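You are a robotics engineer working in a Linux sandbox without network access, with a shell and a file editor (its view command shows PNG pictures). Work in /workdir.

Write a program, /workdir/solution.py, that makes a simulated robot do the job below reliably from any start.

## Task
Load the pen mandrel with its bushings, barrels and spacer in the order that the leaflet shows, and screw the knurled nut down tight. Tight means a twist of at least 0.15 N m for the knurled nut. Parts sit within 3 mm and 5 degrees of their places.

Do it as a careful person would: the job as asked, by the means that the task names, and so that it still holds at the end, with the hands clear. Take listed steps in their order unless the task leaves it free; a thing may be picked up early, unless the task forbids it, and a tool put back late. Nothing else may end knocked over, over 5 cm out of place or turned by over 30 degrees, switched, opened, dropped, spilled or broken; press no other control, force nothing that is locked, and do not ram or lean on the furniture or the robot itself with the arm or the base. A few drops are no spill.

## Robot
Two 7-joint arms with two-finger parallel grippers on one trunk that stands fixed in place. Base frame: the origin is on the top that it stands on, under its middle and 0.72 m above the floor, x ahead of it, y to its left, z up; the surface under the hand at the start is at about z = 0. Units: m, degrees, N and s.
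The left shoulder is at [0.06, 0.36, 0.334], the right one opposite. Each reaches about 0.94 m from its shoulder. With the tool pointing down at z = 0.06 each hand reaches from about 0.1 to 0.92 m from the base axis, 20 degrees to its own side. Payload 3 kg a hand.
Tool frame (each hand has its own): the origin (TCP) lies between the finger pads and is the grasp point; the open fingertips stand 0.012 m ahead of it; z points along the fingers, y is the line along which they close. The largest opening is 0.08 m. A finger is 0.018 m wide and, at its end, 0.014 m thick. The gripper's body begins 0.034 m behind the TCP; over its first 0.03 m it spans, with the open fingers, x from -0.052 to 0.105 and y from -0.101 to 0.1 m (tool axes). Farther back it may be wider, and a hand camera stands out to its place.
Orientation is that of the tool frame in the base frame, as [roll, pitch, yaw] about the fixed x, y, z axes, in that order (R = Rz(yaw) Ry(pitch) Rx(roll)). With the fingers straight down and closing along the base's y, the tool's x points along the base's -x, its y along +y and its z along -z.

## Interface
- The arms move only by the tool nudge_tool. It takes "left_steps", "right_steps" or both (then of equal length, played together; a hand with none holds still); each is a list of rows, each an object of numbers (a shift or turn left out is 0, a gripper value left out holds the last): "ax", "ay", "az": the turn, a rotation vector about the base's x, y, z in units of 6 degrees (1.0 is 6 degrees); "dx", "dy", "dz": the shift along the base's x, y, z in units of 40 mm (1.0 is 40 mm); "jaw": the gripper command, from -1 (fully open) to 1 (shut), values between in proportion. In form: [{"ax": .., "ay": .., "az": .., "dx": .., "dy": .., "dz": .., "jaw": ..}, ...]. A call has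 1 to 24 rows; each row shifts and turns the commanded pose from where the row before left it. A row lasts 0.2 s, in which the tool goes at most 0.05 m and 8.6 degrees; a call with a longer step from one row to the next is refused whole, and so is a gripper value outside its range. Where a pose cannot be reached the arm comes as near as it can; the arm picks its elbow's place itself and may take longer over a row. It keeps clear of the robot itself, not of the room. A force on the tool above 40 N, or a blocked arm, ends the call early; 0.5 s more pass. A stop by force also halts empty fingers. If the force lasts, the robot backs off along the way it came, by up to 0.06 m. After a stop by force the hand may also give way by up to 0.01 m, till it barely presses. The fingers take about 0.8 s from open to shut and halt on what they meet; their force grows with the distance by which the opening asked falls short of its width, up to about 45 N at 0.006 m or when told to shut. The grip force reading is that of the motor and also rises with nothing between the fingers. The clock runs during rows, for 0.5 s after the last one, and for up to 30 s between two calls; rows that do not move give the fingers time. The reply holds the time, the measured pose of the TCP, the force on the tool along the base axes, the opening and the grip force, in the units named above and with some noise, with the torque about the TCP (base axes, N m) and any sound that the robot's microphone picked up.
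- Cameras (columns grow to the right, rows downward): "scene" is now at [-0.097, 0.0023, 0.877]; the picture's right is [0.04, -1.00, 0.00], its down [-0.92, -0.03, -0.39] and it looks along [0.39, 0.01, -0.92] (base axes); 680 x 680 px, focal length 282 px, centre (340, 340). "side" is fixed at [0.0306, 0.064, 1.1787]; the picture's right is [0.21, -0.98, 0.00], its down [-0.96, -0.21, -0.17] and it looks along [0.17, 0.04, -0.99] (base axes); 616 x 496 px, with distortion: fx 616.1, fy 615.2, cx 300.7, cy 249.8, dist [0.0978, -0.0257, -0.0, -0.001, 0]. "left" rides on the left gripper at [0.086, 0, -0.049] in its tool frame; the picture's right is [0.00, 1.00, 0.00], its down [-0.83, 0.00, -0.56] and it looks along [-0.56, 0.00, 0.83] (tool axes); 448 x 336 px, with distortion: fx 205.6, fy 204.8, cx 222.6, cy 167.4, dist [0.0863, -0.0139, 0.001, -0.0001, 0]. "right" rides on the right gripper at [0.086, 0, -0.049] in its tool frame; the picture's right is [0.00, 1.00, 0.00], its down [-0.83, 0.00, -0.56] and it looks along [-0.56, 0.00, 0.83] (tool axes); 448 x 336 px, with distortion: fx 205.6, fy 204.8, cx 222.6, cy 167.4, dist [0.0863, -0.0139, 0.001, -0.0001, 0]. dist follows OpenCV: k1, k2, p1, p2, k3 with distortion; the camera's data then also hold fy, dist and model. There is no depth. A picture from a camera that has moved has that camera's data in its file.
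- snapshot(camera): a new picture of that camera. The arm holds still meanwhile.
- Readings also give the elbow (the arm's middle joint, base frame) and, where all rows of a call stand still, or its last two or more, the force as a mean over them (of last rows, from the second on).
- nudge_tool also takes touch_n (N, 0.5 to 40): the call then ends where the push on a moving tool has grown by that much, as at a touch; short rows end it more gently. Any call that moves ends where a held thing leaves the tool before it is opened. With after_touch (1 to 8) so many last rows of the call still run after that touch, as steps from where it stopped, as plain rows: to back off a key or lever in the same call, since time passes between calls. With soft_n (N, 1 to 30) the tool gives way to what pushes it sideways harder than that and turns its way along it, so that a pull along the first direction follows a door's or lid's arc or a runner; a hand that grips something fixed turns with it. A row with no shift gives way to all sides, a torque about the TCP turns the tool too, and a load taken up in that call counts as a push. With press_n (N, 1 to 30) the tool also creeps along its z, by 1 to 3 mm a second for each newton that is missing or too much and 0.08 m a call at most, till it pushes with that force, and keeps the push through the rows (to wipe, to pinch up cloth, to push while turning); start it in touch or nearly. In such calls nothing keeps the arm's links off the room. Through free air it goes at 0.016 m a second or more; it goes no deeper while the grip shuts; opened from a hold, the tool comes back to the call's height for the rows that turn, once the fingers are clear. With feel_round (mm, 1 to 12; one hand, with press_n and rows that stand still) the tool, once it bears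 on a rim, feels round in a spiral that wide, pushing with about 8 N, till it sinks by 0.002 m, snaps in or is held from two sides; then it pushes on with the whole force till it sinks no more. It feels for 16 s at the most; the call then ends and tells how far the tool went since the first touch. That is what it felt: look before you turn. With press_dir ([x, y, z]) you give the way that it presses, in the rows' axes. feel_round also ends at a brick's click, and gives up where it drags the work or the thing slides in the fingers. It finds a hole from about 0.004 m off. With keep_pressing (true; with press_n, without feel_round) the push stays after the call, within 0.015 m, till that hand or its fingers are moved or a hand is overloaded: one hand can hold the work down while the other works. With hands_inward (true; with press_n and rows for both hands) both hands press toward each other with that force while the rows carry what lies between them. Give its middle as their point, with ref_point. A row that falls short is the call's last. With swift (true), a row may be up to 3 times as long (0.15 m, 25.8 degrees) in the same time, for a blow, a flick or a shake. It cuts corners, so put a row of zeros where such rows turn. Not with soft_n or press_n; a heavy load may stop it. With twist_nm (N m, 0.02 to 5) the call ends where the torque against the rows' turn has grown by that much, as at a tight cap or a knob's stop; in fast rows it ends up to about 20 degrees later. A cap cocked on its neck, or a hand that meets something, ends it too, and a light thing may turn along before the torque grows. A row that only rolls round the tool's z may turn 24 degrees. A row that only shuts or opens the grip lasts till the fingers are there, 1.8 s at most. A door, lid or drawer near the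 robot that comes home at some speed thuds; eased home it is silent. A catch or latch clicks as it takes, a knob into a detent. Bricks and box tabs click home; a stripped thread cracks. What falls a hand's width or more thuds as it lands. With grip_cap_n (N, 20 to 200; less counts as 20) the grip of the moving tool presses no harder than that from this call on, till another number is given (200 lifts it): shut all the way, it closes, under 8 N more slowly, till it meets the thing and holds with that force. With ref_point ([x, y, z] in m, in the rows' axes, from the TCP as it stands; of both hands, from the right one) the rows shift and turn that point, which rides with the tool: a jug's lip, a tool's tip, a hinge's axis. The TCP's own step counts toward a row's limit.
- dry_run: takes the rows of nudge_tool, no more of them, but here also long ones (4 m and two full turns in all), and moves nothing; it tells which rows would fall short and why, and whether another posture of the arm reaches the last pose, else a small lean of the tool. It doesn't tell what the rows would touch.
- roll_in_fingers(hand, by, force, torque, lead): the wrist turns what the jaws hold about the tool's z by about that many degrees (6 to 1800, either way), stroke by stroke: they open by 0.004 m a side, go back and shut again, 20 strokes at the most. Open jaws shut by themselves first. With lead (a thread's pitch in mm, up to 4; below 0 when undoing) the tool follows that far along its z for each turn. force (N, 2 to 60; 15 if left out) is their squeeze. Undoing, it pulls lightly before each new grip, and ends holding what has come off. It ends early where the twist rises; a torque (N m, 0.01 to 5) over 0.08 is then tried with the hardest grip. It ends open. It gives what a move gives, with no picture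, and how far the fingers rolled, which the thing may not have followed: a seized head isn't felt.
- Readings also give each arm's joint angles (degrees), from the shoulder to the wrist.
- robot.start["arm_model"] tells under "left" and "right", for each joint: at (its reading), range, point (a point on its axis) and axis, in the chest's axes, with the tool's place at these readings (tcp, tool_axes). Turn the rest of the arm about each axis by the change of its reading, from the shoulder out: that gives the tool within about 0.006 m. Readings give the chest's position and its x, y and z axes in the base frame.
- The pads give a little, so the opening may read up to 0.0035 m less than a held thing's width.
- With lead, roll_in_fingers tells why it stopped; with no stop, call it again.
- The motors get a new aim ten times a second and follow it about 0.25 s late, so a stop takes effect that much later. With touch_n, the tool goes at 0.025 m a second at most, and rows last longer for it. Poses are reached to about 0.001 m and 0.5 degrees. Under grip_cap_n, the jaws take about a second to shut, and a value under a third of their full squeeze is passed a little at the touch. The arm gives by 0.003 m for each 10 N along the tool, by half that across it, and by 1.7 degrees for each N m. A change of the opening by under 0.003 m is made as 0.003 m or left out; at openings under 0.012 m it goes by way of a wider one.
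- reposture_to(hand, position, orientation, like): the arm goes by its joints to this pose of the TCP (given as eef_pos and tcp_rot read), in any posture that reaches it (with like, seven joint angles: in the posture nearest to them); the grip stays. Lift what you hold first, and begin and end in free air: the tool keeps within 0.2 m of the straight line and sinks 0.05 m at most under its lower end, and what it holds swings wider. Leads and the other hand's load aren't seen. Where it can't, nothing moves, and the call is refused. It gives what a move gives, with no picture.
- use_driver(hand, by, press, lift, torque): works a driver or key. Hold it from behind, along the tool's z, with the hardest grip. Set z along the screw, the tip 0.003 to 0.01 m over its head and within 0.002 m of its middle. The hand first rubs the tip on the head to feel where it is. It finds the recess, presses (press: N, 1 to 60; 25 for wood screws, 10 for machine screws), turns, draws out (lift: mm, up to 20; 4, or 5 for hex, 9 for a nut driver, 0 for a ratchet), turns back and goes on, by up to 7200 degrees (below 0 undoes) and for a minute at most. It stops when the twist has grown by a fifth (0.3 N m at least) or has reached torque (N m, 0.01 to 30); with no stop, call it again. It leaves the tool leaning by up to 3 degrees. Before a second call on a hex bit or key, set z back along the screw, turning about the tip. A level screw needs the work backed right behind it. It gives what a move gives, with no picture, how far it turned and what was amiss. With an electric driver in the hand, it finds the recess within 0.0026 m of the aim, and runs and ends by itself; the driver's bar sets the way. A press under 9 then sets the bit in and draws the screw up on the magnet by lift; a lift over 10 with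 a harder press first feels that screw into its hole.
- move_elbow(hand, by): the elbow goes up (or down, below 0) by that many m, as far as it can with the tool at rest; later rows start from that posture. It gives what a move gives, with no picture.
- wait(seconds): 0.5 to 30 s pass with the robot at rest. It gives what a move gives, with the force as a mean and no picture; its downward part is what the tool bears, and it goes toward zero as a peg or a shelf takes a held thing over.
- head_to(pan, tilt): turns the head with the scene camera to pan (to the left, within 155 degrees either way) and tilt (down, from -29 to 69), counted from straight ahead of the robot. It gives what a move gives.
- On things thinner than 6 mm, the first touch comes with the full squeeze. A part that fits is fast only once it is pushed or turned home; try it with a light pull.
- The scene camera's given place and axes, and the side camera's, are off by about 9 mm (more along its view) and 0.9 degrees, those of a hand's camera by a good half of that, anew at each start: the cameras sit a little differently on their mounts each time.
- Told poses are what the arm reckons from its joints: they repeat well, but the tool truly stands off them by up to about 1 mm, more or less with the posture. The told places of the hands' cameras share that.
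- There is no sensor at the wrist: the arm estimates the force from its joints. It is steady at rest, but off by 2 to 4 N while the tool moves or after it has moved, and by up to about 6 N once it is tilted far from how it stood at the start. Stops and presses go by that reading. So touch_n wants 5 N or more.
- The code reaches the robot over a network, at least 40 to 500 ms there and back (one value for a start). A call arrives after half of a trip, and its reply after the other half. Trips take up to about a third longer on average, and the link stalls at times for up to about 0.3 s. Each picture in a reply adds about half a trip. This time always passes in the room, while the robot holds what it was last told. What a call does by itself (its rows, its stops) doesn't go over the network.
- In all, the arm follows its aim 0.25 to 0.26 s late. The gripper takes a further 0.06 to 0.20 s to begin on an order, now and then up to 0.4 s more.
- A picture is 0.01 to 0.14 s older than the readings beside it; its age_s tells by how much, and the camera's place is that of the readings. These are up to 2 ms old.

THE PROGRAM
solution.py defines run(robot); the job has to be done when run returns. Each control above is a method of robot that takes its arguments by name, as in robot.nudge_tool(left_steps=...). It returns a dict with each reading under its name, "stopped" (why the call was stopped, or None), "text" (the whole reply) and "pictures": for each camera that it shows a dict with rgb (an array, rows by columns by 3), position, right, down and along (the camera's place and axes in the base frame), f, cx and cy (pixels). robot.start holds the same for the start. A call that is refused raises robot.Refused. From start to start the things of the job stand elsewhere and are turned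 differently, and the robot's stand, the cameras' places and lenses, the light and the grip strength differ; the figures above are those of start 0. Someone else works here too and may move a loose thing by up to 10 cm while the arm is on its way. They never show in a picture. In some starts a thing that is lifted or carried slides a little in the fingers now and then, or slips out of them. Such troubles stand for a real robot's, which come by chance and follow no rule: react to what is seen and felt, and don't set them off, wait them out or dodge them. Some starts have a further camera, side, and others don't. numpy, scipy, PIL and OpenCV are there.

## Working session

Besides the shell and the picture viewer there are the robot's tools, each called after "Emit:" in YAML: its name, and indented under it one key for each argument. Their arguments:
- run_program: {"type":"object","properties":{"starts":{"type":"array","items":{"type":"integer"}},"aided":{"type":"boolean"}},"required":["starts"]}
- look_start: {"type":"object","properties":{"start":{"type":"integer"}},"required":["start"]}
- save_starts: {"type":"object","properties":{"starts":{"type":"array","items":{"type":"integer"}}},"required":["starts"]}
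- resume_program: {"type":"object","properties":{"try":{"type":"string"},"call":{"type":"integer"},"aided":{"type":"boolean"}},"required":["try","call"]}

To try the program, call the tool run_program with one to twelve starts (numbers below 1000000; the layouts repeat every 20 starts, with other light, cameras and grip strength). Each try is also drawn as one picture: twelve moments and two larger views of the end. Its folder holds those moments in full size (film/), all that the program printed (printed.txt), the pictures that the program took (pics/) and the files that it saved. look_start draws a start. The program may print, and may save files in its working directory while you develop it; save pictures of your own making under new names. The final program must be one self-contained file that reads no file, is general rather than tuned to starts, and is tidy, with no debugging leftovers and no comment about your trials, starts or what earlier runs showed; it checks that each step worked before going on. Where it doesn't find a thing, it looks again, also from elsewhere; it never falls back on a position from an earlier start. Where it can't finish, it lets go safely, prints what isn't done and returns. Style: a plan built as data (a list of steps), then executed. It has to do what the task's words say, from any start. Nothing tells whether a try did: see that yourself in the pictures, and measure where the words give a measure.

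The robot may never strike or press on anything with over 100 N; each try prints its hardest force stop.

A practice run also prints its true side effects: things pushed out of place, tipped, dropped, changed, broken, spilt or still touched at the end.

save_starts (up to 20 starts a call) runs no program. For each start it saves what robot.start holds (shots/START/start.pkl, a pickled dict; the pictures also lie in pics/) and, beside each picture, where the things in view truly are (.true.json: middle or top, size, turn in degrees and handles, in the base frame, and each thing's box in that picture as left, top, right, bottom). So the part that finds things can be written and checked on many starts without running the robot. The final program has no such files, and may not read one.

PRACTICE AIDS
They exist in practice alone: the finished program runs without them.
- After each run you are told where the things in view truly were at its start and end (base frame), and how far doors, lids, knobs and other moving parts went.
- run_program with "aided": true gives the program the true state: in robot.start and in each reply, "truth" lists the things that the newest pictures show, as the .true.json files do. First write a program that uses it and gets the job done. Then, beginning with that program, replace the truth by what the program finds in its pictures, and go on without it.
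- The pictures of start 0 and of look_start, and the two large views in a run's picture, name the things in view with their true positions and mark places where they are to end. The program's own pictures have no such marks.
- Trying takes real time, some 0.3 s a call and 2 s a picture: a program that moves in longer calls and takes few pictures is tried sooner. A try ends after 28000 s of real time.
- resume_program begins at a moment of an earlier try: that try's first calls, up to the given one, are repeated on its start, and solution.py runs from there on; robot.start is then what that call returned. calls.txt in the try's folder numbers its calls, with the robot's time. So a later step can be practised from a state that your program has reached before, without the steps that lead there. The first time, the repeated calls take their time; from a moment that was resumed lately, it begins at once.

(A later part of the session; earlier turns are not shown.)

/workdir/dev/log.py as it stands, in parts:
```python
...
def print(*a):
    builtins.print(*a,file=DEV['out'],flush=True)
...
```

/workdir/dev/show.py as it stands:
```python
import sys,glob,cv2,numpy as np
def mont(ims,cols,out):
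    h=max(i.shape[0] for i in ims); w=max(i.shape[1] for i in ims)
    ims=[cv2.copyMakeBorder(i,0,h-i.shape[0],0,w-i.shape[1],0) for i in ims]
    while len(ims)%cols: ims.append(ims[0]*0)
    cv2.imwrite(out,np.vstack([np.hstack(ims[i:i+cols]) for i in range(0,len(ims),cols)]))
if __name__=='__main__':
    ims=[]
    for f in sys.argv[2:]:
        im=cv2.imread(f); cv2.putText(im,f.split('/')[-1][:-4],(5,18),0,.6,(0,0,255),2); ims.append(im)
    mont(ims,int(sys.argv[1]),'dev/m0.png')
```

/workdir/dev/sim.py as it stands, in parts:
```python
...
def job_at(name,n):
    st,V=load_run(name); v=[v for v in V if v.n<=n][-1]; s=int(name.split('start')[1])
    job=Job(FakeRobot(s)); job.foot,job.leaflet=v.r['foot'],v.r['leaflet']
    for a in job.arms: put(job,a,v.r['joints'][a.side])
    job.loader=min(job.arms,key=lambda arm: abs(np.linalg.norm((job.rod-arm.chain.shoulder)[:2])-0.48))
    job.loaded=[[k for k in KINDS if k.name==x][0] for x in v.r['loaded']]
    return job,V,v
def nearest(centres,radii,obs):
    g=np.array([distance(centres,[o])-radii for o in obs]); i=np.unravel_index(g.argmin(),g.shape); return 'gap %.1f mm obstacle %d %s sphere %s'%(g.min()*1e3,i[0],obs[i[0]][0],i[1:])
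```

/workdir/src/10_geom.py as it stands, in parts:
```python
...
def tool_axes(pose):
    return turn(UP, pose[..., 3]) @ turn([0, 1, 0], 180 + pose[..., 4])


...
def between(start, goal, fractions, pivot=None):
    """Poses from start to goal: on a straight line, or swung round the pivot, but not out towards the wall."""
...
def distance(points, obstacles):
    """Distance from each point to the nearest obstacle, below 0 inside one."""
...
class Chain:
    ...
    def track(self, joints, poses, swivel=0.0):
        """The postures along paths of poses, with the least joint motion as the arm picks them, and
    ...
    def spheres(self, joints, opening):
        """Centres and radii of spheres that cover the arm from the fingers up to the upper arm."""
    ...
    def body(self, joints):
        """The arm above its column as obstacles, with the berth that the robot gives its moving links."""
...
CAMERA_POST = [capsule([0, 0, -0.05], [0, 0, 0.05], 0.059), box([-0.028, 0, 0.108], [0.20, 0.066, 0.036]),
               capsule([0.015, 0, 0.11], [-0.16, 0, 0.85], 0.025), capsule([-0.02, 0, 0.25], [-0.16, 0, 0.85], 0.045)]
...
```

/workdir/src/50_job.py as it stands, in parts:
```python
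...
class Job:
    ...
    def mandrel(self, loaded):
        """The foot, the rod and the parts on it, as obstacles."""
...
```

```bash
cd /workdir; for r in runs/039*; do r=${r#runs/}; echo "=== $r"; python dev/sum.py $r | grep -v "PARTS\|HELD\|outline\|is loaded" | cut -c1-170 | head -50; done
```

```text
=== 039_start40
371    nut height 0.17859999999999998
391 real s 944
=== 039_start42
55    POSTURE [ 57.  -7.   8. 137.  18.  76.  26.] [ 50.  -7.  15. 137.  19.  76.  26.]
70    POSTURE [ 84.  -6.  -5. 139. -14.  45.  80.] [ 78.  -6.   1. 139. -13.  44.  79.]
   79 nudg r pick [171.8, 112.7, 254.8] [179.8, 10.1, -170.9] w 0.0 t 167.1 heard: thud | row 12 SLIP
  121 nudg r go [276.1, 104.5, 255.4] [-179.6, -40.2, 178.9] w 0.0 t 263.6 heard: thud | row 16 SLIP
  157 nudg r aim_at_rod touch_n=12 [249.1, 145.2, 224.4] [179.8, 40.0, -89.5] w 0.021 t 341.4 row 6 TOUCH; the commanded pose now lies on the row's line, as far along as 
157 Could not load the long walnut barrel: the long walnut barrel did not get over the rod: row 6 TOUCH; the commanded pose now lies on the row's line, as far along as th
  310 nudg r pick [194.1, 65.5, 93.5] [179.8, 0.1, -120.1] w 0.0 t 611.9 row 4 SLIP
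449    nut height 0.17859999999999998
455 real s 1279
=== 039_start43
378    nut height 0.179
383 real s 1146
=== 039_start44
25    POSTURE [ 79.  -3.   0. 131.  -5.  81.  -8.] [ 71.  -3.   8. 131.  -5.  81.  -9.]
425    nut height 0.178
429 real s 1293
=== 039_start45
   73 nudg r pick touch_n=12 [127.3, 37.2, 79.8] [-179.3, 18.8, 0.7] w 0.0253 t 155.1 row 2 TOUCH; the commanded pose now lies on the row's line, as far along as the tool
73 Could not make room round the rod: the right hand ...: row 2 TOUCH; the commanded pose now lies on the row's line, as far along as the tool got.
  114 nudg r go [299.3, -7.6, 255.1] [-179.7, -50.0, 179.0] w 0.0 t 267.0 heard: thud | row 5 SLIP
  134 nudg r pick [296.0, -51.4, 168.5] [179.9, -40.0, 6.0] w 0.0 t 316.5 heard: thud | row 8 SLIP
  151 nudg r go [334.5, -21.0, 255.4] [-179.8, 13.3, -47.7] w 0.0 t 355.2 heard: thud | row 13 SLIP
208    POSTURE [111.   6. -34. 125.  11.  48. -65.] [103.   6. -26. 125.   9.  48. -64.]
244 Could not load the short maple barrel: the right hand ...: it fell short.
  368 nudg r pick [137.4, -34.2, 115.8] [-179.9, 0.1, -39.9] w 0.0 t 777.3 row 5 SLIP
384    SLID [-1.4991 -0.0061  2.5986]
397 Could not start the nut on the thread: the knurled nut is not as it was last seen.
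  435 nudg r pick [331.6, -51.3, 254.7] [-179.9, -49.7, -0.1] w 0.0 t 957.0 heard: thud | row 12 SLIP
446 Could not start the nut on the thread: the knurled nut is not as it was last seen.
  463 nudg r go [343.8, -52.6, 254.7] [-179.7, -43.0, -167.6] w 0.0 t 1056.8 heard: thud | row 22 SLIP
475 Could not start the nut on the thread: the knurled nut is not as it was last seen.
481 Could not start the nut on the thread: the knurled nut is not as it was last seen.
491 Could not start the nut on the thread: the knurled nut is not as it was last seen.
  507 nudg r pick [356.1, -52.0, 133.2] [-179.9, 30.1, 19.9] w 0.0 t 1168.9 row 6 SLIP
519 Could not start the nut on the thread: the knurled nut is not as it was last seen.
541    SLID [-5.353  -0.0055  4.5106]
695    nut height 0.17859999999999998
699 real s 2097
=== 039_start49
382    nut height 0.179
402 real s 1180
=== 039_start50
91    POSTURE [ 64.  -8.   5. 140.   1.  48.  -1.] [ 58.  -8.  12. 140.   2.  48.  -2.]
  165 nudg r thread_on touch_n=10 [250.7, 148.9, 220.8] [179.8, 30.3, -90.1] w 0.0211 t 335.1 row 4 TOUCH; the commanded pose now lies on the row's line, as far along as 
  171 nudg r thread_on touch_n=10 [250.3, 150.9, 221.0] [179.8, 30.3, -90.1] w 0.0211 t 346.9 row 7 TOUCH; the commanded pose now lies on the row's line, as far along as 
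  176 nudg r thread_on touch_n=10 [249.5, 150.4, 220.9] [180.0, 30.1, -90.0] w 0.0211 t 356.1 row 6 TOUCH; the commanded pose now lies on the row's line, as far along as 
393    nut height 0.1782
399 real s 1133
=== 039_start51
   79 nudg r pick [358.4, 270.5, 182.8] [-179.8, 19.9, -19.9] w 0.0 t 172.9 heard: thud | row 9 SLIP
120    SLID [-2.3018  0.0113  1.924 ]
  182 nudg r thread_on touch_n=10 [249.9, 149.3, 219.2] [179.9, 20.1, -89.8] w 0.021 t 448.8 row 6 TOUCH; the commanded pose now lies on the row's line, as far along as t
  188 nudg r thread_on touch_n=10 [250.4, 151.3, 221.8] [179.9, 20.1, -89.8] w 0.021 t 461.2 row 5 TOUCH; the commanded pose now lies on the row's line, as far along as t
222    SLID [-3.8309  0.0102  3.2131]
446    nut height 0.17859999999999998
452 real s 1483
=== 039_start52
212 Could not load the spacer: the spacer is not as it was last seen.
393    nut height 0.17959999999999998
399 real s 1043
=== 039_start54
248 Could not start the nut on the thread: the knurled nut is not as it was last seen.
404    nut height 0.1794
409 real s 1116
=== 039_start63
402    nut height 0.17859999999999998
407 real s 1085
=== 039_start65
   75 nudg r pick touch_n=12 [128.5, 38.3, 88.5] [-179.5, 19.3, 0.4] w 0.0255 t 186.8 row 1 TOUCH; the commanded pose now lies on the row's line, as far along as the tool
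75 Could not make room round the rod: the right hand ...: row 1 TOUCH; the commanded pose now lies on the row's line, as far along as the tool got.
   92 nudg r go [218.7, 26.0, 254.7] [179.9, -10.1, -118.7] w 0.0 t 256.3 heard: thud | row 7 SLIP
  142 nudg r thread_on touch_n=10 [200.7, 99.8, 233.0] [179.8, -50.0, -179.8] w 0.0211 t 379.8 row 6 TOUCH; the commanded pose now lies on the row's line, as far along as
  148 nudg r thread_on touch_n=10 [201.7, 99.6, 233.1] [179.8, -50.0, -179.8] w 0.0211 t 393.5 row 6 TOUCH; the commanded pose now lies on the row's line, as far along as
  151 nudg r thread_on touch_n=10 [201.1, 101.3, 233.2] [179.8, -50.0, -179.8] w 0.0211 t 399.1 row 6 TOUCH; the commanded pose now lies on the row's line, as far along a
  155 nudg r thread_on touch_n=10 [199.8, 101.0, 233.3] [179.8, -50.0, -179.8] w 0.0211 t 407.4 row 6 TOUCH; the commanded pose now lies on the row's line, as far along a
  158 nudg r thread_on touch_n=10 [199.1, 99.9, 233.1] [179.8, -50.0, -179.8] w 0.0211 t 412.9 row 6 TOUCH; the commanded pose now lies on the row's line, as far along as
  162 nudg r thread_on touch_n=10 [199.2, 99.2, 233.1] [179.8, -50.0, -179.8] w 0.0211 t 421.3 row 6 TOUCH; the commanded pose now lies on the row's line, as far along as
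  168 nudg r thread_on touch_n=10 [201.2, 99.0, 233.2] [179.8, -50.0, -179.8] w 0.0211 t 434.8 row 5 TOUCH; the commanded pose now lies on the row's line, as far along as
  174 nudg r thread_on touch_n=10 [202.6, 100.2, 233.0] [179.8, -50.0, -179.8] w 0.0211 t 448.6 row 7 TOUCH; the commanded pose now lies on the row's line, as far along a
  177 nudg r thread_on touch_n=10 [202.5, 101.0, 233.1] [179.8, -50.0, -179.8] w 0.0211 t 454.2 row 6 TOUCH; the commanded pose now lies on the row's line, as far along a
  180 nudg r thread_on touch_n=10 [201.6, 102.1, 233.0] [179.8, -50.0, -179.8] w 0.0211 t 459.8 row 6 TOUCH; the commanded pose now lies on the row's line, as far along a
  184 nudg r thread_on touch_n=10 [200.3, 102.2, 233.2] [179.8, -50.0, -179.8] w 0.0211 t 468.1 row 6 TOUCH; the commanded pose now lies on the row's line, as far along a
  187 nudg r thread_on touch_n=10 [198.9, 102.1, 232.9] [179.8, -50.0, -179.8] w 0.0211 t 473.6 row 6 TOUCH; the commanded pose now lies on the row's line, as far along a
  191 nudg r thread_on touch_n=10 [197.5, 101.7, 233.1] [179.8, -50.0, -179.8] w 0.0211 t 481.9 row 6 TOUCH; the commanded pose now lies on the row's line, as far along a
  197 nudg r thread_on touch_n=10 [198.3, 99.5, 233.0] [179.8, -50.0, -179.8] w 0.0211 t 495.6 row 6 TOUCH; the commanded pose now lies on the row's line, as far along as
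  203 nudg r thread_on touch_n=10 [198.5, 98.2, 232.9] [179.8, -50.0, -179.8] w 0.0211 t 509.3 row 6 TOUCH; the commanded pose now lies on the row's line, as far along as
  208 nudg r thread_on touch_n=10 [198.8, 97.8, 232.9] [179.8, -50.0, -179.8] w 0.0211 t 520.3 row 6 TOUCH; the commanded pose now lies on the row's line, as far along as
  212 nudg r thread_on touch_n=10 [200.8, 97.2, 233.0] [179.8, -50.0, -179.8] w 0.0211 t 528.4 row 5 TOUCH; the commanded pose now lies on the row's line, as far along as
  217 nudg r thread_on touch_n=10 [201.4, 97.4, 233.1] [179.8, -50.0, -179.8] w 0.0211 t 539.5 row 6 TOUCH; the commanded pose now lies on the row's line, as far along as
  220 nudg r thread_on touch_n=10 [202.7, 98.5, 233.0] [179.8, -50.0, -179.8] w 0.0211 t 545.1 row 6 TOUCH; the commanded pose now lies on the row's line, as far along as
220 Could not load the long walnut barrel: the long walnut barrel does not go on to the rod.
550    nut height 0.1782
554 real s 1718
```

```bash
cd /workdir && F=1 python dev/sum.py 039_start45 60 82 f | grep -v PARTS | cut -c1-230; echo; F=1 python dev/sum.py 039_start65 66 80 f | grep -v PARTS | cut -c1-230;  echo; python dev/sum.py 039_start65 120 152 f | grep -v PARTS | cut -c1-200
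```

```text
   60 nudg r go [371.0, -238.4, 255.3] [179.9, -29.8, -149.8] F [1.6, -0.1, 0.5] Tz -0.06 w 0.0801 t 102.9
   61 nudg r scan [371.0, -238.1, 255.3] [-180.0, -29.8, -149.7] F [1.6, -0.2, 0.5] Tz -0.06 w 0.0801 t 103.6
61 right scan 68 ([0.193, -0.18, 0.255, 60.0, 30.0], gap 61 merit 3) 0.4s
   63 nudg r go [192.5, -179.1, 254.8] [179.9, -29.7, -119.9] F [-0.2, -1.9, 2.0] Tz 0.16 w 0.0801 t 106.0
   64 nudg r scan [192.7, -179.2, 254.8] [179.8, -29.8, -119.9] F [-0.2, -1.9, 2.1] Tz 0.15 w 0.0801 t 106.8
64 STEP find the parts
64 STEP make room round the rod
64 right best_take 792 ([0.128, 0.037, 0.015, 190.0, -10.0], gap 4 merit -36) 2.6s
64 left best_take 792 None 2.3s
64 right best_take 11040 ([0.132, 0.038, 0.015, 195.0, -10.0], gap 8 merit -29) 19.5s
64 left best_take 11040 ([0.132, 0.038, 0.014, -172.5, 0.0], gap 6 merit -32) 15.2s
64 right best_take 792 ([0.128, 0.037, 0.016, 180.0, -20.0], gap 7 merit -23) 3.5s
64 left best_take 792 None 2.7s
64 right best_take 11040 ([0.128, 0.037, 0.016, 180.0, -20.0], gap 7 merit -23) 20.2s
64 left best_take 11040 ([0.132, 0.038, 0.014, -172.5, 0.0], gap 6 merit -32) 18.2s
   66 nudg r go [128.5, 37.4, 254.8] [-179.9, 20.1, 0.0] F [0.8, -2.0, 0.6] Tz 0.05 w 0.0801 t 137.7
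   67 repo r go [128.5, 37.3, 254.6] [-179.8, 20.1, 0.0] F [0.7, -0.6, 0.6] Tz 0.25 w 0.0801 t 139.0
   68 repo r go [128.7, 37.1, 254.4] [-179.8, 20.1, -0.1] F [0.7, -1.4, 0.2] Tz 0.15 w 0.0801 t 140.2
   69 nudg r pick [128.6, 37.2, 254.4] [-179.8, 20.1, -0.1] F [0.7, -1.4, 0.2] Tz 0.15 w 0.0253 t 141.6
   71 nudg r pick touch_n=12 [128.6, 36.7, 106.1] [-179.9, 20.0, -0.1] F [0.7, -0.6, 0.4] Tz 0.43 w 0.0253 t 150.4
   73 nudg r pick touch_n=12 [127.3, 37.2, 79.8] [-179.3, 18.8, 0.7] F [-1.7, -1.4, -0.6] Tz 0.23 w 0.0253 t 155.1 row 2 TOUCH; the commanded pose now lies on the row's line, as far along as the tool 
73 Could not make room round the rod: the right hand ...: row 2 TOUCH; the commanded pose now lies on the row's line, as far along as the tool got.
   74 wait r recover [127.4, 36.9, 79.8] [-179.4, 18.7, 0.7] F [-4.6, -2.5, 1.3] Tz 0.37 w 0.0253 t 157.6
   75 nudg r rise [129.1, 36.6, 255.0] [179.4, 20.0, -0.3] F [0.7, -0.4, 0.4] Tz 0.07 w 0.0253 t 159.5
75 right best_take 792 ([0.129, 0.038, 0.015, 190.0, -10.0], gap 4 merit -48) 1.8s
75 left best_take 792 None 1.7s
75 right best_take 11040 ([0.132, 0.039, 0.015, 195.0, -10.0], gap 9 merit -42) 13.1s
75 left best_take 11040 ([0.132, 0.038, 0.014, -172.5, 0.0], gap 6 merit -30) 9.3s
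75 right best_take 792 ([0.129, 0.038, 0.016, 180.0, -20.0], gap 7 merit -35) 0.9s
75 left best_take 792 None 1.3s
75 right best_take 11040 ([0.129, 0.038, 0.016, 180.0, -20.0], gap 7 merit -35) 11.6s
75 left best_take 11040 ([0.132, 0.038, 0.014, -172.5, 0.0], gap 6 merit -30) 7.3s
75 right best_take 792 ([0.167, 0.191, 0.014, 150.0, 0.0], gap 4 merit -30) 3.7s
75 left best_take 792 None 2.5s
75 right best_take 11040 ([0.167, 0.191, 0.014, 135.0, 0.0], gap 6 merit -22) 34.1s
75 left best_take 11040 ([0.17, 0.192, 0.016, 22.5, 50.0], gap 5 merit -41) 25.2s
75 right best_take 792 ([0.167, 0.191, 0.014, 130.0, 0.0], gap 6 merit -23) 3.4s
75 left best_take 792 None 2.3s
75 right best_take 11040 ([0.167, 0.191, 0.014, 142.5, 0.0], gap 6 merit -22) 22.8s
75 left best_take 11040 ([0.17, 0.192, 0.016, 22.5, 50.0], gap 5 merit -41) 27.2s
75 STEP load the steel bushing
75 right best_take 792 ([0.129, 0.038, 0.016, 180.0, -20.0], gap 7 merit -35) 1.9s
75 left best_take 792 None 1.5s
75 right best_take 11040 ([0.129, 0.038, 0.016, 180.0, -20.0], gap 7 merit -35) 12.9s
75 left best_take 11040 ([0.132, 0.038, 0.014, -172.5, 0.0], gap 6 merit -42) 10.5s
75 right best_take 792 ([0.212, -0.092, 0.015, 40.0, 10.0], gap 35 merit -2) 4.1s
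   77 nudg r go [230.0, -78.1, 254.6] [179.6, -8.5, -140.6] F [1.0, -1.3, 0.2] Tz 0.34 w 0.0253 t 194.6
   78 repo r go [228.4, -77.9, 255.1] [179.8, -9.9, -140.1] F [1.0, -1.0, -0.2] Tz 0.14 w 0.0253 t 196.1
   79 nudg r pick [228.4, -78.0, 255.3] [179.8, -9.9, -140.1] F [1.0, -1.0, -0.1] Tz 0.14 w 0.0253 t 196.9
   81 nudg r pick [217.0, -86.1, 105.0] [179.9, -9.9, -140.1] F [0.2, -1.1, 0.6] Tz 0.38 w 0.0253 t 200.4

   66 nudg r scan [194.0, -179.2, 254.6] [-179.8, -29.9, -120.1] F [0.6, -2.4, 1.9] Tz -0.21 w 0.0801 t 134.0
66 STEP find the parts
66 STEP make room round the rod
66 right best_take 792 ([0.128, 0.038, 0.015, 190.0, -10.0], gap 4 merit -40) 2.3s
66 left best_take 792 None 2.3s
66 right best_take 11040 ([0.132, 0.038, 0.015, 195.0, -10.0], gap 9 merit -31) 17.1s
66 left best_take 11040 ([0.132, 0.038, 0.014, -172.5, 0.0], gap 6 merit -32) 10.3s
66 right best_take 792 ([0.128, 0.038, 0.016, 180.0, -20.0], gap 7 merit -23) 2.8s
66 left best_take 792 None 2.0s
66 right best_take 11040 ([0.128, 0.038, 0.016, 180.0, -20.0], gap 7 merit -23) 15.5s
66 left best_take 11040 ([0.132, 0.038, 0.014, -172.5, 0.0], gap 6 merit -32) 14.8s
   68 nudg r go [128.2, 37.9, 255.0] [-179.8, 20.0, 0.2] F [-0.5, -0.4, -2.1] Tz -0.01 w 0.0801 t 166.8
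   69 repo r go [128.0, 37.8, 254.7] [-179.9, 20.0, 0.1] F [-0.6, -2.1, 1.0] Tz -0.05 w 0.0801 t 168.5
   70 repo r go [128.7, 37.6, 255.1] [-179.9, 20.0, 0.1] F [1.2, -2.1, -0.2] Tz -0.06 w 0.0801 t 170.0
   71 nudg r pick [128.6, 37.6, 255.1] [-179.9, 20.0, 0.1] F [1.3, -2.1, -0.3] Tz -0.06 w 0.0255 t 171.7
   73 nudg r pick touch_n=12 [128.7, 37.9, 105.4] [-179.9, 20.0, 0.1] F [0.1, -1.9, -0.4] Tz -0.14 w 0.0255 t 181.6
   75 nudg r pick touch_n=12 [128.5, 38.3, 88.5] [-179.5, 19.3, 0.4] F [-2.3, -1.9, 0.2] Tz -0.08 w 0.0255 t 186.8 row 1 TOUCH; the commanded pose now lies on the row's line, as far along as the tool 
75 Could not make room round the rod: the right hand ...: row 1 TOUCH; the commanded pose now lies on the row's line, as far along as the tool got.
   76 wait r recover [128.7, 38.3, 88.8] [-179.7, 19.3, 0.6] F [-4.2, -2.1, 0.4] Tz -0.03 w 0.0255 t 189.7
   77 nudg r rise [129.5, 37.9, 255.3] [179.5, 20.0, -0.2] F [-0.7, -1.4, -0.5] Tz -0.14 w 0.0255 t 191.9
77 right best_take 792 ([0.129, 0.038, 0.015, 190.0, -10.0], gap 5 merit -49) 1.8s
77 left best_take 792 None 1.4s
77 right best_take 11040 ([0.133, 0.039, 0.015, 195.0, -10.0], gap 9 merit -40) 16.3s
77 left best_take 11040 ([0.133, 0.038, 0.014, -172.5, 0.0], gap 7 merit -29) 13.6s
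77 right best_take 792 ([0.129, 0.038, 0.016, 180.0, -20.0], gap 7 merit -35) 2.7s
77 left best_take 792 None 2.3s
77 right best_take 11040 ([0.129, 0.038, 0.015, 187.5, -15.0], gap 9 merit -34) 19.2s
77 left best_take 11040 ([0.133, 0.038, 0.014, -172.5, 0.0], gap 7 merit -29) 12.2s
77 right best_take 792 ([0.167, 0.192, 0.014, 150.0, 0.0], gap 4 merit -29) 3.3s
77 left best_take 792 ([0.167, 0.192, 0.016, 20.0, 50.0], gap 3 merit -41) 1.2s
77 right best_take 11040 ([0.164, 0.194, 0.014, 142.5, -5.0], gap 10 merit -18) 19.8s
77 left best_take 11040 ([0.17, 0.193, 0.016, 22.5, 50.0], gap 5 merit -39) 20.8s
77 right best_take 792 ([0.167, 0.192, 0.014, 130.0, 0.0], gap 5 merit -26) 4.2s
77 left best_take 792 ([0.167, 0.192, 0.016, 20.0, 50.0], gap 3 merit -41) 2.5s
77 right best_take 11040 ([0.167, 0.192, 0.014, 135.0, -5.0], gap 10 merit -15) 17.7s
77 left best_take 11040 ([0.17, 0.193, 0.016, 22.5, 50.0], gap 5 merit -39) 17.6s
77 STEP load the steel bushing
77 right best_take 792 ([0.129, 0.038, 0.016, 180.0, -20.0], gap 7 merit -35) 1.3s
77 left best_take 792 None 0.9s
77 right best_take 11040 ([0.129, 0.038, 0.015, 187.5, -15.0], gap 9 merit -34) 10.5s
77 left best_take 11040 ([0.133, 0.038, 0.014, -172.5, 0.0], gap 7 merit -41) 11.8s
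77 right best_take 792 ([0.212, -0.091, 0.015, 40.0, 10.0], gap 35 merit -2) 5.9s
   79 nudg r go [229.2, -77.9, 255.8] [179.9, -9.3, -140.5] F [-0.4, -0.8, 0.2] Tz 0.02 w 0.0255 t 227.9
   80 repo r go [228.2, -77.8, 255.1] [180.0, -9.9, -139.9] F [0.2, -0.6, -0.2] Tz 0.08 w 0.0255 t 229.3

  120 nudg r let_go [200.4, 100.4, 159.9] [-179.9, 0.0, -104.9] w 0.0252 t 325.5 heard: thud
  121 nudg r load [199.9, 99.6, 255.5] [-179.9, 0.0, -104.9] w 0.0252 t 327.4
121 right is_on_rod 27 ([0.197, 0.02, 0.11, 88.064, 0.0], gap 22 merit -3) 0.6s
  122 nudg r go [197.6, 19.8, 255.3] [-179.9, -0.1, -91.8] w 0.0252 t 329.7
  123 nudg r is_on_rod [197.7, 19.9, 255.1] [-179.9, -0.2, -91.9] w 0.0801 t 331.3
  124 nudg r is_on_rod [197.5, 20.2, 109.7] [-180.0, 0.1, -91.9] w 0.0801 t 333.2
124    outline 0.34
  126 nudg r is_on_rod [196.9, 19.8, 255.2] [-180.0, 0.1, -91.9] w 0.0801 t 335.9
126 STEP load the long walnut barrel
126 right best_take 429 ([0.071, -0.074, 0.045, 0.0, 50.0], gap 14 merit -19) 0.7s
126 left best_take 429 ([0.071, -0.074, 0.045, -180.0, -40.0], gap 11 merit -34) 0.5s
  127 nudg r go [321.5, -74.3, 255.0] [179.8, -50.1, -179.9] w 0.0801 t 340.9
  128 nudg r pick [321.3, -74.1, 255.0] [179.8, -50.0, -179.8] w 0.04 t 342.6
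  130 nudg r pick [187.3, -74.6, 143.2] [179.8, -50.0, -179.8] w 0.04 t 347.8
  132 nudg r pick [122.3, -74.2, 88.0] [179.8, -50.0, -179.8] w 0.04 t 353.0
  134 nudg r pick touch_n=12 [70.9, -74.7, 45.2] [179.8, -50.0, -179.8] w 0.04 t 361.1
  135 nudg r pick [71.2, -74.7, 45.6] [179.8, -50.1, -179.8] w 0.0211 t 362.5
  136 nudg r pick [321.5, -74.6, 254.6] [179.8, -50.1, -179.8] w 0.0211 t 366.7
136 HELD [0.315, -0.074, 0.236] -89.0 2 off model mm [4.5 0.6 4.6]
136 right reach_for_rod 9 ([0.2, 0.1, 0.16, -0.014, 50.0], gap 32 merit -3) 0.3s
  138 nudg r go [243.7, 100.2, 255.3] [179.8, -50.0, -179.8] w 0.0211 t 370.5
138 HELD [0.238, 0.1, 0.237] -90.0 2 off model mm [ 4.2 -0.2  3.8]
  140 nudg r aim_at_rod touch_n=12 [200.9, 99.8, 237.3] [179.8, -50.0, -179.8] w 0.0211 t 375.0
  141 nudg r aim_at_rod touch_n=12 [200.4, 99.8, 237.8] [179.8, -50.0, -179.8] w 0.0211 t 377.7
  142 nudg r thread_on touch_n=10 [200.7, 99.8, 233.0] [179.8, -50.0, -179.8] w 0.0211 t 379.8 row 6 TOUCH; the commanded pose now lies on the row's line, as far along as the tool got
142 HELD [0.195, 0.1, 0.214] -90.0 2 off model mm [3.7 0.2 4.2]
  144 nudg r aim_at_rod touch_n=12 [201.4, 99.4, 238.1] [179.8, -50.0, -179.8] w 0.0211 t 383.4
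  145 nudg r aim_at_rod touch_n=12 [201.1, 100.2, 237.7] [179.8, -50.0, -179.8] w 0.0211 t 386.0
  146 nudg r aim_at_rod touch_n=12 [201.3, 100.1, 236.9] [179.8, -50.0, -179.8] w 0.0211 t 388.8
  147 nudg r aim_at_rod touch_n=12 [201.6, 99.6, 237.8] [179.8, -50.0, -179.8] w 0.0211 t 391.5
  148 nudg r thread_on touch_n=10 [201.7, 99.6, 233.1] [179.8, -50.0, -179.8] w 0.0211 t 393.5 row 6 TOUCH; the commanded pose now lies on the row's line, as far along as the tool got
148 HELD [0.196, 0.1, 0.214] -90.0 2 off model mm [3.6 0.4 4.3]
  150 nudg r aim_at_rod touch_n=12 [200.7, 101.2, 237.8] [179.8, -50.0, -179.8] w 0.0211 t 397.0
  151 nudg r thread_on touch_n=10 [201.1, 101.3, 233.2] [179.8, -50.0, -179.8] w 0.0211 t 399.1 row 6 TOUCH; the commanded pose now lies on the row's line, as far along as the tool got
151 HELD [0.195, 0.101, 0.214] -90.0 2 off model mm [ 3.8 -0.3  4.6]
```

```bash
cd /workdir && python dev/sum.py 039_start42 128 166 f | grep -v PARTS | cut -c1-200; echo;  python dev/sum.py 039_start50 150 180 f | grep "HELD\|pick\|best" | cut -c1-200; echo; python dev/sum.py 039_start51 165 192 f | grep "HELD\|pick\|best" | cut -c1-200
```

```text
  128 nudg r is_on_rod [222.1, 75.8, 255.2] [-179.9, 0.0, -110.5] w 0.08 t 276.4
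  129 nudg r is_on_rod [221.5, 76.1, 124.5] [-179.9, 0.0, -110.5] w 0.08 t 277.9
129    outline 0.02
  131 nudg r is_on_rod [221.8, 75.6, 255.1] [-179.9, 0.0, -110.5] w 0.08 t 279.7
131 right scan 68 ([0.163, 0.022, 0.255, 60.0, 30.0], gap 77 merit 3) 0.5s
  132 nudg r go [162.8, 21.3, 255.4] [-179.8, -30.0, -120.2] w 0.08 t 282.0
  133 nudg r scan [162.9, 21.4, 255.3] [-179.8, -30.0, -120.2] w 0.08 t 282.7
133 right scan 68 ([0.363, 0.022, 0.255, 60.0, 30.0], gap 78 merit 3) 0.7s
  135 nudg r go [362.8, 21.1, 255.0] [-180.0, -30.1, -120.1] w 0.08 t 285.4
  136 nudg r scan [362.9, 21.1, 255.0] [-180.0, -30.1, -120.1] w 0.08 t 286.2
136 right scan 68 ([0.372, -0.238, 0.255, 30.0, 30.0], gap 46 merit 3) 0.5s
  138 nudg r go [371.8, -237.9, 255.1] [179.8, -29.8, -149.7] w 0.08 t 289.2
  139 nudg r scan [371.8, -237.8, 255.1] [179.8, -29.8, -149.7] w 0.08 t 290.0
139 right scan 68 ([0.193, -0.178, 0.255, 60.0, 30.0], gap 61 merit 3) 0.3s
  141 nudg r go [193.2, -178.7, 254.8] [179.9, -29.9, -119.8] w 0.08 t 292.5
  142 nudg r scan [193.1, -178.7, 254.8] [179.8, -29.9, -119.9] w 0.08 t 293.2
142 right best_take 231 ([0.44, -0.055, 0.016, 144.768, 50.0], gap 8 merit -29) 0.4s
142 left best_take 231 ([0.44, -0.055, 0.016, -215.232, 40.0], gap 14 merit -38) 1.0s
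142 right best_take 9639 ([0.441, -0.056, 0.016, 140.768, 50.0], gap 8 merit -27) 9.8s
142 left best_take 9639 ([0.441, -0.056, 0.016, -195.232, 40.0], gap 20 merit -38) 11.3s
  144 nudg r go [354.8, 14.2, 255.0] [-179.8, -49.8, -39.4] w 0.08 t 310.5
  145 nudg r pick [354.8, 14.1, 255.0] [-179.8, -49.8, -39.4] w 0.04 t 311.6
  147 nudg r pick touch_n=12 [404.9, -30.3, 110.7] [-179.8, -49.8, -39.4] w 0.04 t 319.8
  149 nudg r pick touch_n=12 [424.9, -46.5, 55.4] [-179.8, -49.8, -39.5] w 0.04 t 324.1
  151 nudg r pick touch_n=12 [440.0, -58.2, 16.3] [-179.8, -49.8, -39.5] w 0.04 t 328.4
  152 nudg r pick [439.9, -58.2, 16.3] [-179.8, -49.8, -39.5] w 0.021 t 330.0
  153 nudg r pick [353.3, 12.0, 254.9] [-179.8, -49.8, -39.4] w 0.021 t 333.3
153 HELD [0.361, 0.005, 0.249] 50.0 90 off model mm [1.  0.6 1.4]
153 right reach_for_rod 9 ([0.25, 0.145, 0.16, 90.335, -40.0], gap 107 merit -3) 0.3s
  155 nudg r go [250.2, 110.5, 254.8] [179.9, 40.0, -89.5] w 0.021 t 337.4
155 HELD [0.25, 0.117, 0.245] 1.0 180 off model mm [0.1 0.1 1.3]
  157 nudg r aim_at_rod touch_n=12 [249.1, 145.2, 224.4] [179.8, 40.0, -89.5] w 0.021 t 341.4 row 6 TOUCH; the commanded pose now lies on the row's line, as far along as the tool got
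157 Could not load the long walnut barrel: the long walnut barrel did not get over the rod: row 6 TOUCH; the commanded pose now lies on the row's line, as far along as the tool got.
  158 wait r recover [249.0, 145.2, 224.4] [179.8, 39.9, -89.5] w 0.021 t 344.0
  159 nudg r rise [249.6, 145.0, 254.7] [-179.9, 39.9, -89.7] w 0.021 t 345.2
159 right choose_spot 180 ([0.354, -0.049, 0.035, 135.0, -39.9], gap 7 merit -21) 1.9s
  160 nudg r go [354.5, -49.2, 254.9] [-179.6, 39.8, -45.3] w 0.021 t 351.0
  161 repo r go [354.5, -48.4, 254.8] [-179.6, 39.8, -44.8] w 0.021 t 352.3
  162 nudg r put_down [354.4, -48.3, 69.7] [-179.8, 39.9, -44.8] w 0.021 t 354.9
162 HELD [0.35, -0.044, 0.06] 45.0 180 off model mm [0.3 0.1 1. ]
  164 nudg r put_down touch_n=8 [355.0, -48.7, 36.1] [-179.7, 39.9, -44.8] w 0.021 t 357.4
  165 nudg r let_go [353.9, -48.8, 35.2] [-179.7, 39.9, -44.8] w 0.034 t 358.4
  166 nudg r put_down [353.4, -49.1, 95.4] [-179.7, 39.9, -44.8] w 0.034 t 359.9

  151 nudg r pick [304.1, 308.1, 130.8] [-179.8, 30.2, -16.3] w 0.0396 t 309.4
  153 nudg r pick [289.9, 324.1, 76.2] [-179.9, 30.3, -18.3] w 0.0396 t 311.6
  155 nudg r pick touch_n=12 [278.9, 336.7, 32.9] [-179.9, 30.3, -18.3] w 0.0396 t 315.8
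  156 nudg r pick [278.9, 336.7, 33.0] [-179.9, 30.3, -18.3] w 0.0211 t 316.9
  157 nudg r pick [335.0, 272.4, 254.5] [-179.9, 30.3, -18.3] w 0.0211 t 319.9
157 HELD [0.333, 0.273, 0.242] 72.0 0 off model mm [-1.6  0.1  0.9]
159 HELD [0.25, 0.126, 0.243] 0.0 0 off model mm [-1.3  0.6  0.5]
165 HELD [0.251, 0.151, 0.208] 0.0 0 off model mm [-1.5 -0.3  1.2]
171 HELD [0.25, 0.153, 0.209] 0.0 0 off model mm [-1.9  0.3  0.5]
176 HELD [0.249, 0.152, 0.209] 0.0 0 off model mm [-1.5  0.5  0.2]

  168 nudg r pick [313.4, 300.1, 254.7] [-180.0, 19.9, -86.8] w 0.0399 t 423.2
  170 nudg r pick [310.4, 345.0, 130.5] [-180.0, 19.9, -86.8] w 0.0399 t 426.3
  172 nudg r pick [309.3, 365.1, 75.5] [-180.0, 19.9, -86.8] w 0.0399 t 429.0
  174 nudg r pick touch_n=12 [308.4, 380.6, 32.6] [-180.0, 19.9, -86.8] w 0.0399 t 433.3
  175 nudg r pick [308.7, 380.8, 33.7] [-180.0, 19.9, -86.8] w 0.021 t 434.6
  176 nudg r pick [313.2, 299.7, 254.7] [-180.0, 19.9, -86.8] w 0.021 t 437.7
176 HELD [0.314, 0.301, 0.241] 3.0 0 off model mm [-1.  -0.9  0.9]
178 HELD [0.25, 0.134, 0.242] 0.0 0 off model mm [-1.3  0.2  0.6]
182 HELD [0.25, 0.151, 0.206] 0.0 0 off model mm [-1.6 -0.1  0.6]
188 HELD [0.251, 0.152, 0.209] 0.0 0 off model mm [-0.8 -0.6 -0.1]
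```

```bash
cd /workdir && python - <<'E'
import sys; sys.path.insert(0,'/workdir/dev')
from sim import *
for name,n,pose in (('039_start45',72,[.1286,.037,.083,180,-20]),('039_start65',74,[.1287,.038,.090,180,-20])):
    job,V,v=job_at(name,n); R=job.arms[1]; R.last_yaw=180; print(v.n,R.pose,R.joints,job.foot)
    pose=np.array(pose); print('rod top in tool',(np.array([.2,.1,.188])-pose[:3])@tool_axes(pose))
    P,sp=R.chain.track(R.joints,between(R.pose,pose,np.linspace(0,1,5))); print(P[-1])
    c,r=R.chain.spheres(P[-1],.025)
    print(nearest(c,r,job.mandrel([])),'|',nearest(c,r,CAMERA_POST),'|',nearest(c,r,job.arms[0].chain.body(job.arms[0].parked)))
    print((distance(c,job.mandrel([]))-r)[17:42]*1e3)
E
ls runs/039_start45/film runs/039_start45/pics | head -30; grep -n "hand\b\|flange" dev/geo.py | head
```

```text
72 [  0.128   0.037   0.106 179.975 -19.988] [  61.3    5.9   15.   150.7   34.3   33.1 -134.2] [ 0.2    0.099 -0.2  ]
rod top in tool [ 0.031 -0.063 -0.123]
[  61.33    10.241   15.231  149.994   35.496   29.75  -136.025]
gap 8.4 mm obstacle 2 [0.2   0.099 0.092] sphere (np.int64(32),) | gap 22.0 mm obstacle 3 [-0.09  0.    0.55] sphere (np.int64(40),) | gap 124.8 mm obstacle 0 [0.06  0.36  0.334] sphere (np.int64(40),)
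[  8.485   8.843  21.305  40.068  61.525  84.23  107.589  79.37   73.903  89.887  84.959  48.657  46.504  43.323  84.681   8.363  20.895  31.226  55.54   91.452  76.143 113.595 113.035
 124.27  205.736]
74 [  0.128   0.038   0.105 180.077 -20.005] [  66.2    6.1   10.2  150.4   34.9   33.4 -134.7] [ 0.2    0.1   -0.014]
rod top in tool [ 0.033 -0.062 -0.116]
[  66.2      8.898   10.449  149.882   36.093   31.303 -136.08 ]
gap 8.3 mm obstacle 2 [0.2   0.1   0.092] sphere (np.int64(17),) | gap 23.9 mm obstacle 3 [-0.09  0.    0.55] sphere (np.int64(40),) | gap 123.0 mm obstacle 0 [0.06  0.36  0.334] sphere (np.int64(40),)
[  8.339   8.494  20.875  39.628  61.091  83.804 107.17   78.964  73.492  89.461  84.529  48.481  46.224  42.957  85.338   9.553  22.793  35.555  61.219  97.67   80.897 117.745 117.62
 129.062 211.934]
runs/039_start45/film:
00_0s.png
01_32s.png
02_77s.png
03_150s.png
04_246s.png
05_355s.png
06_562s.png
07_772s.png
08_1007s.png
09_1181s.png
10_1415s.png
11_1604s.png

runs/039_start45/pics:
000_left.json
000_left.png
000_right.json
000_right.png
000_scene.json
000_scene.png
000_side.json
000_side.png
007_scene.json
007_scene.png
012_left.json
012_left.png
017_left.json
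017_left.png
022_left.json
```

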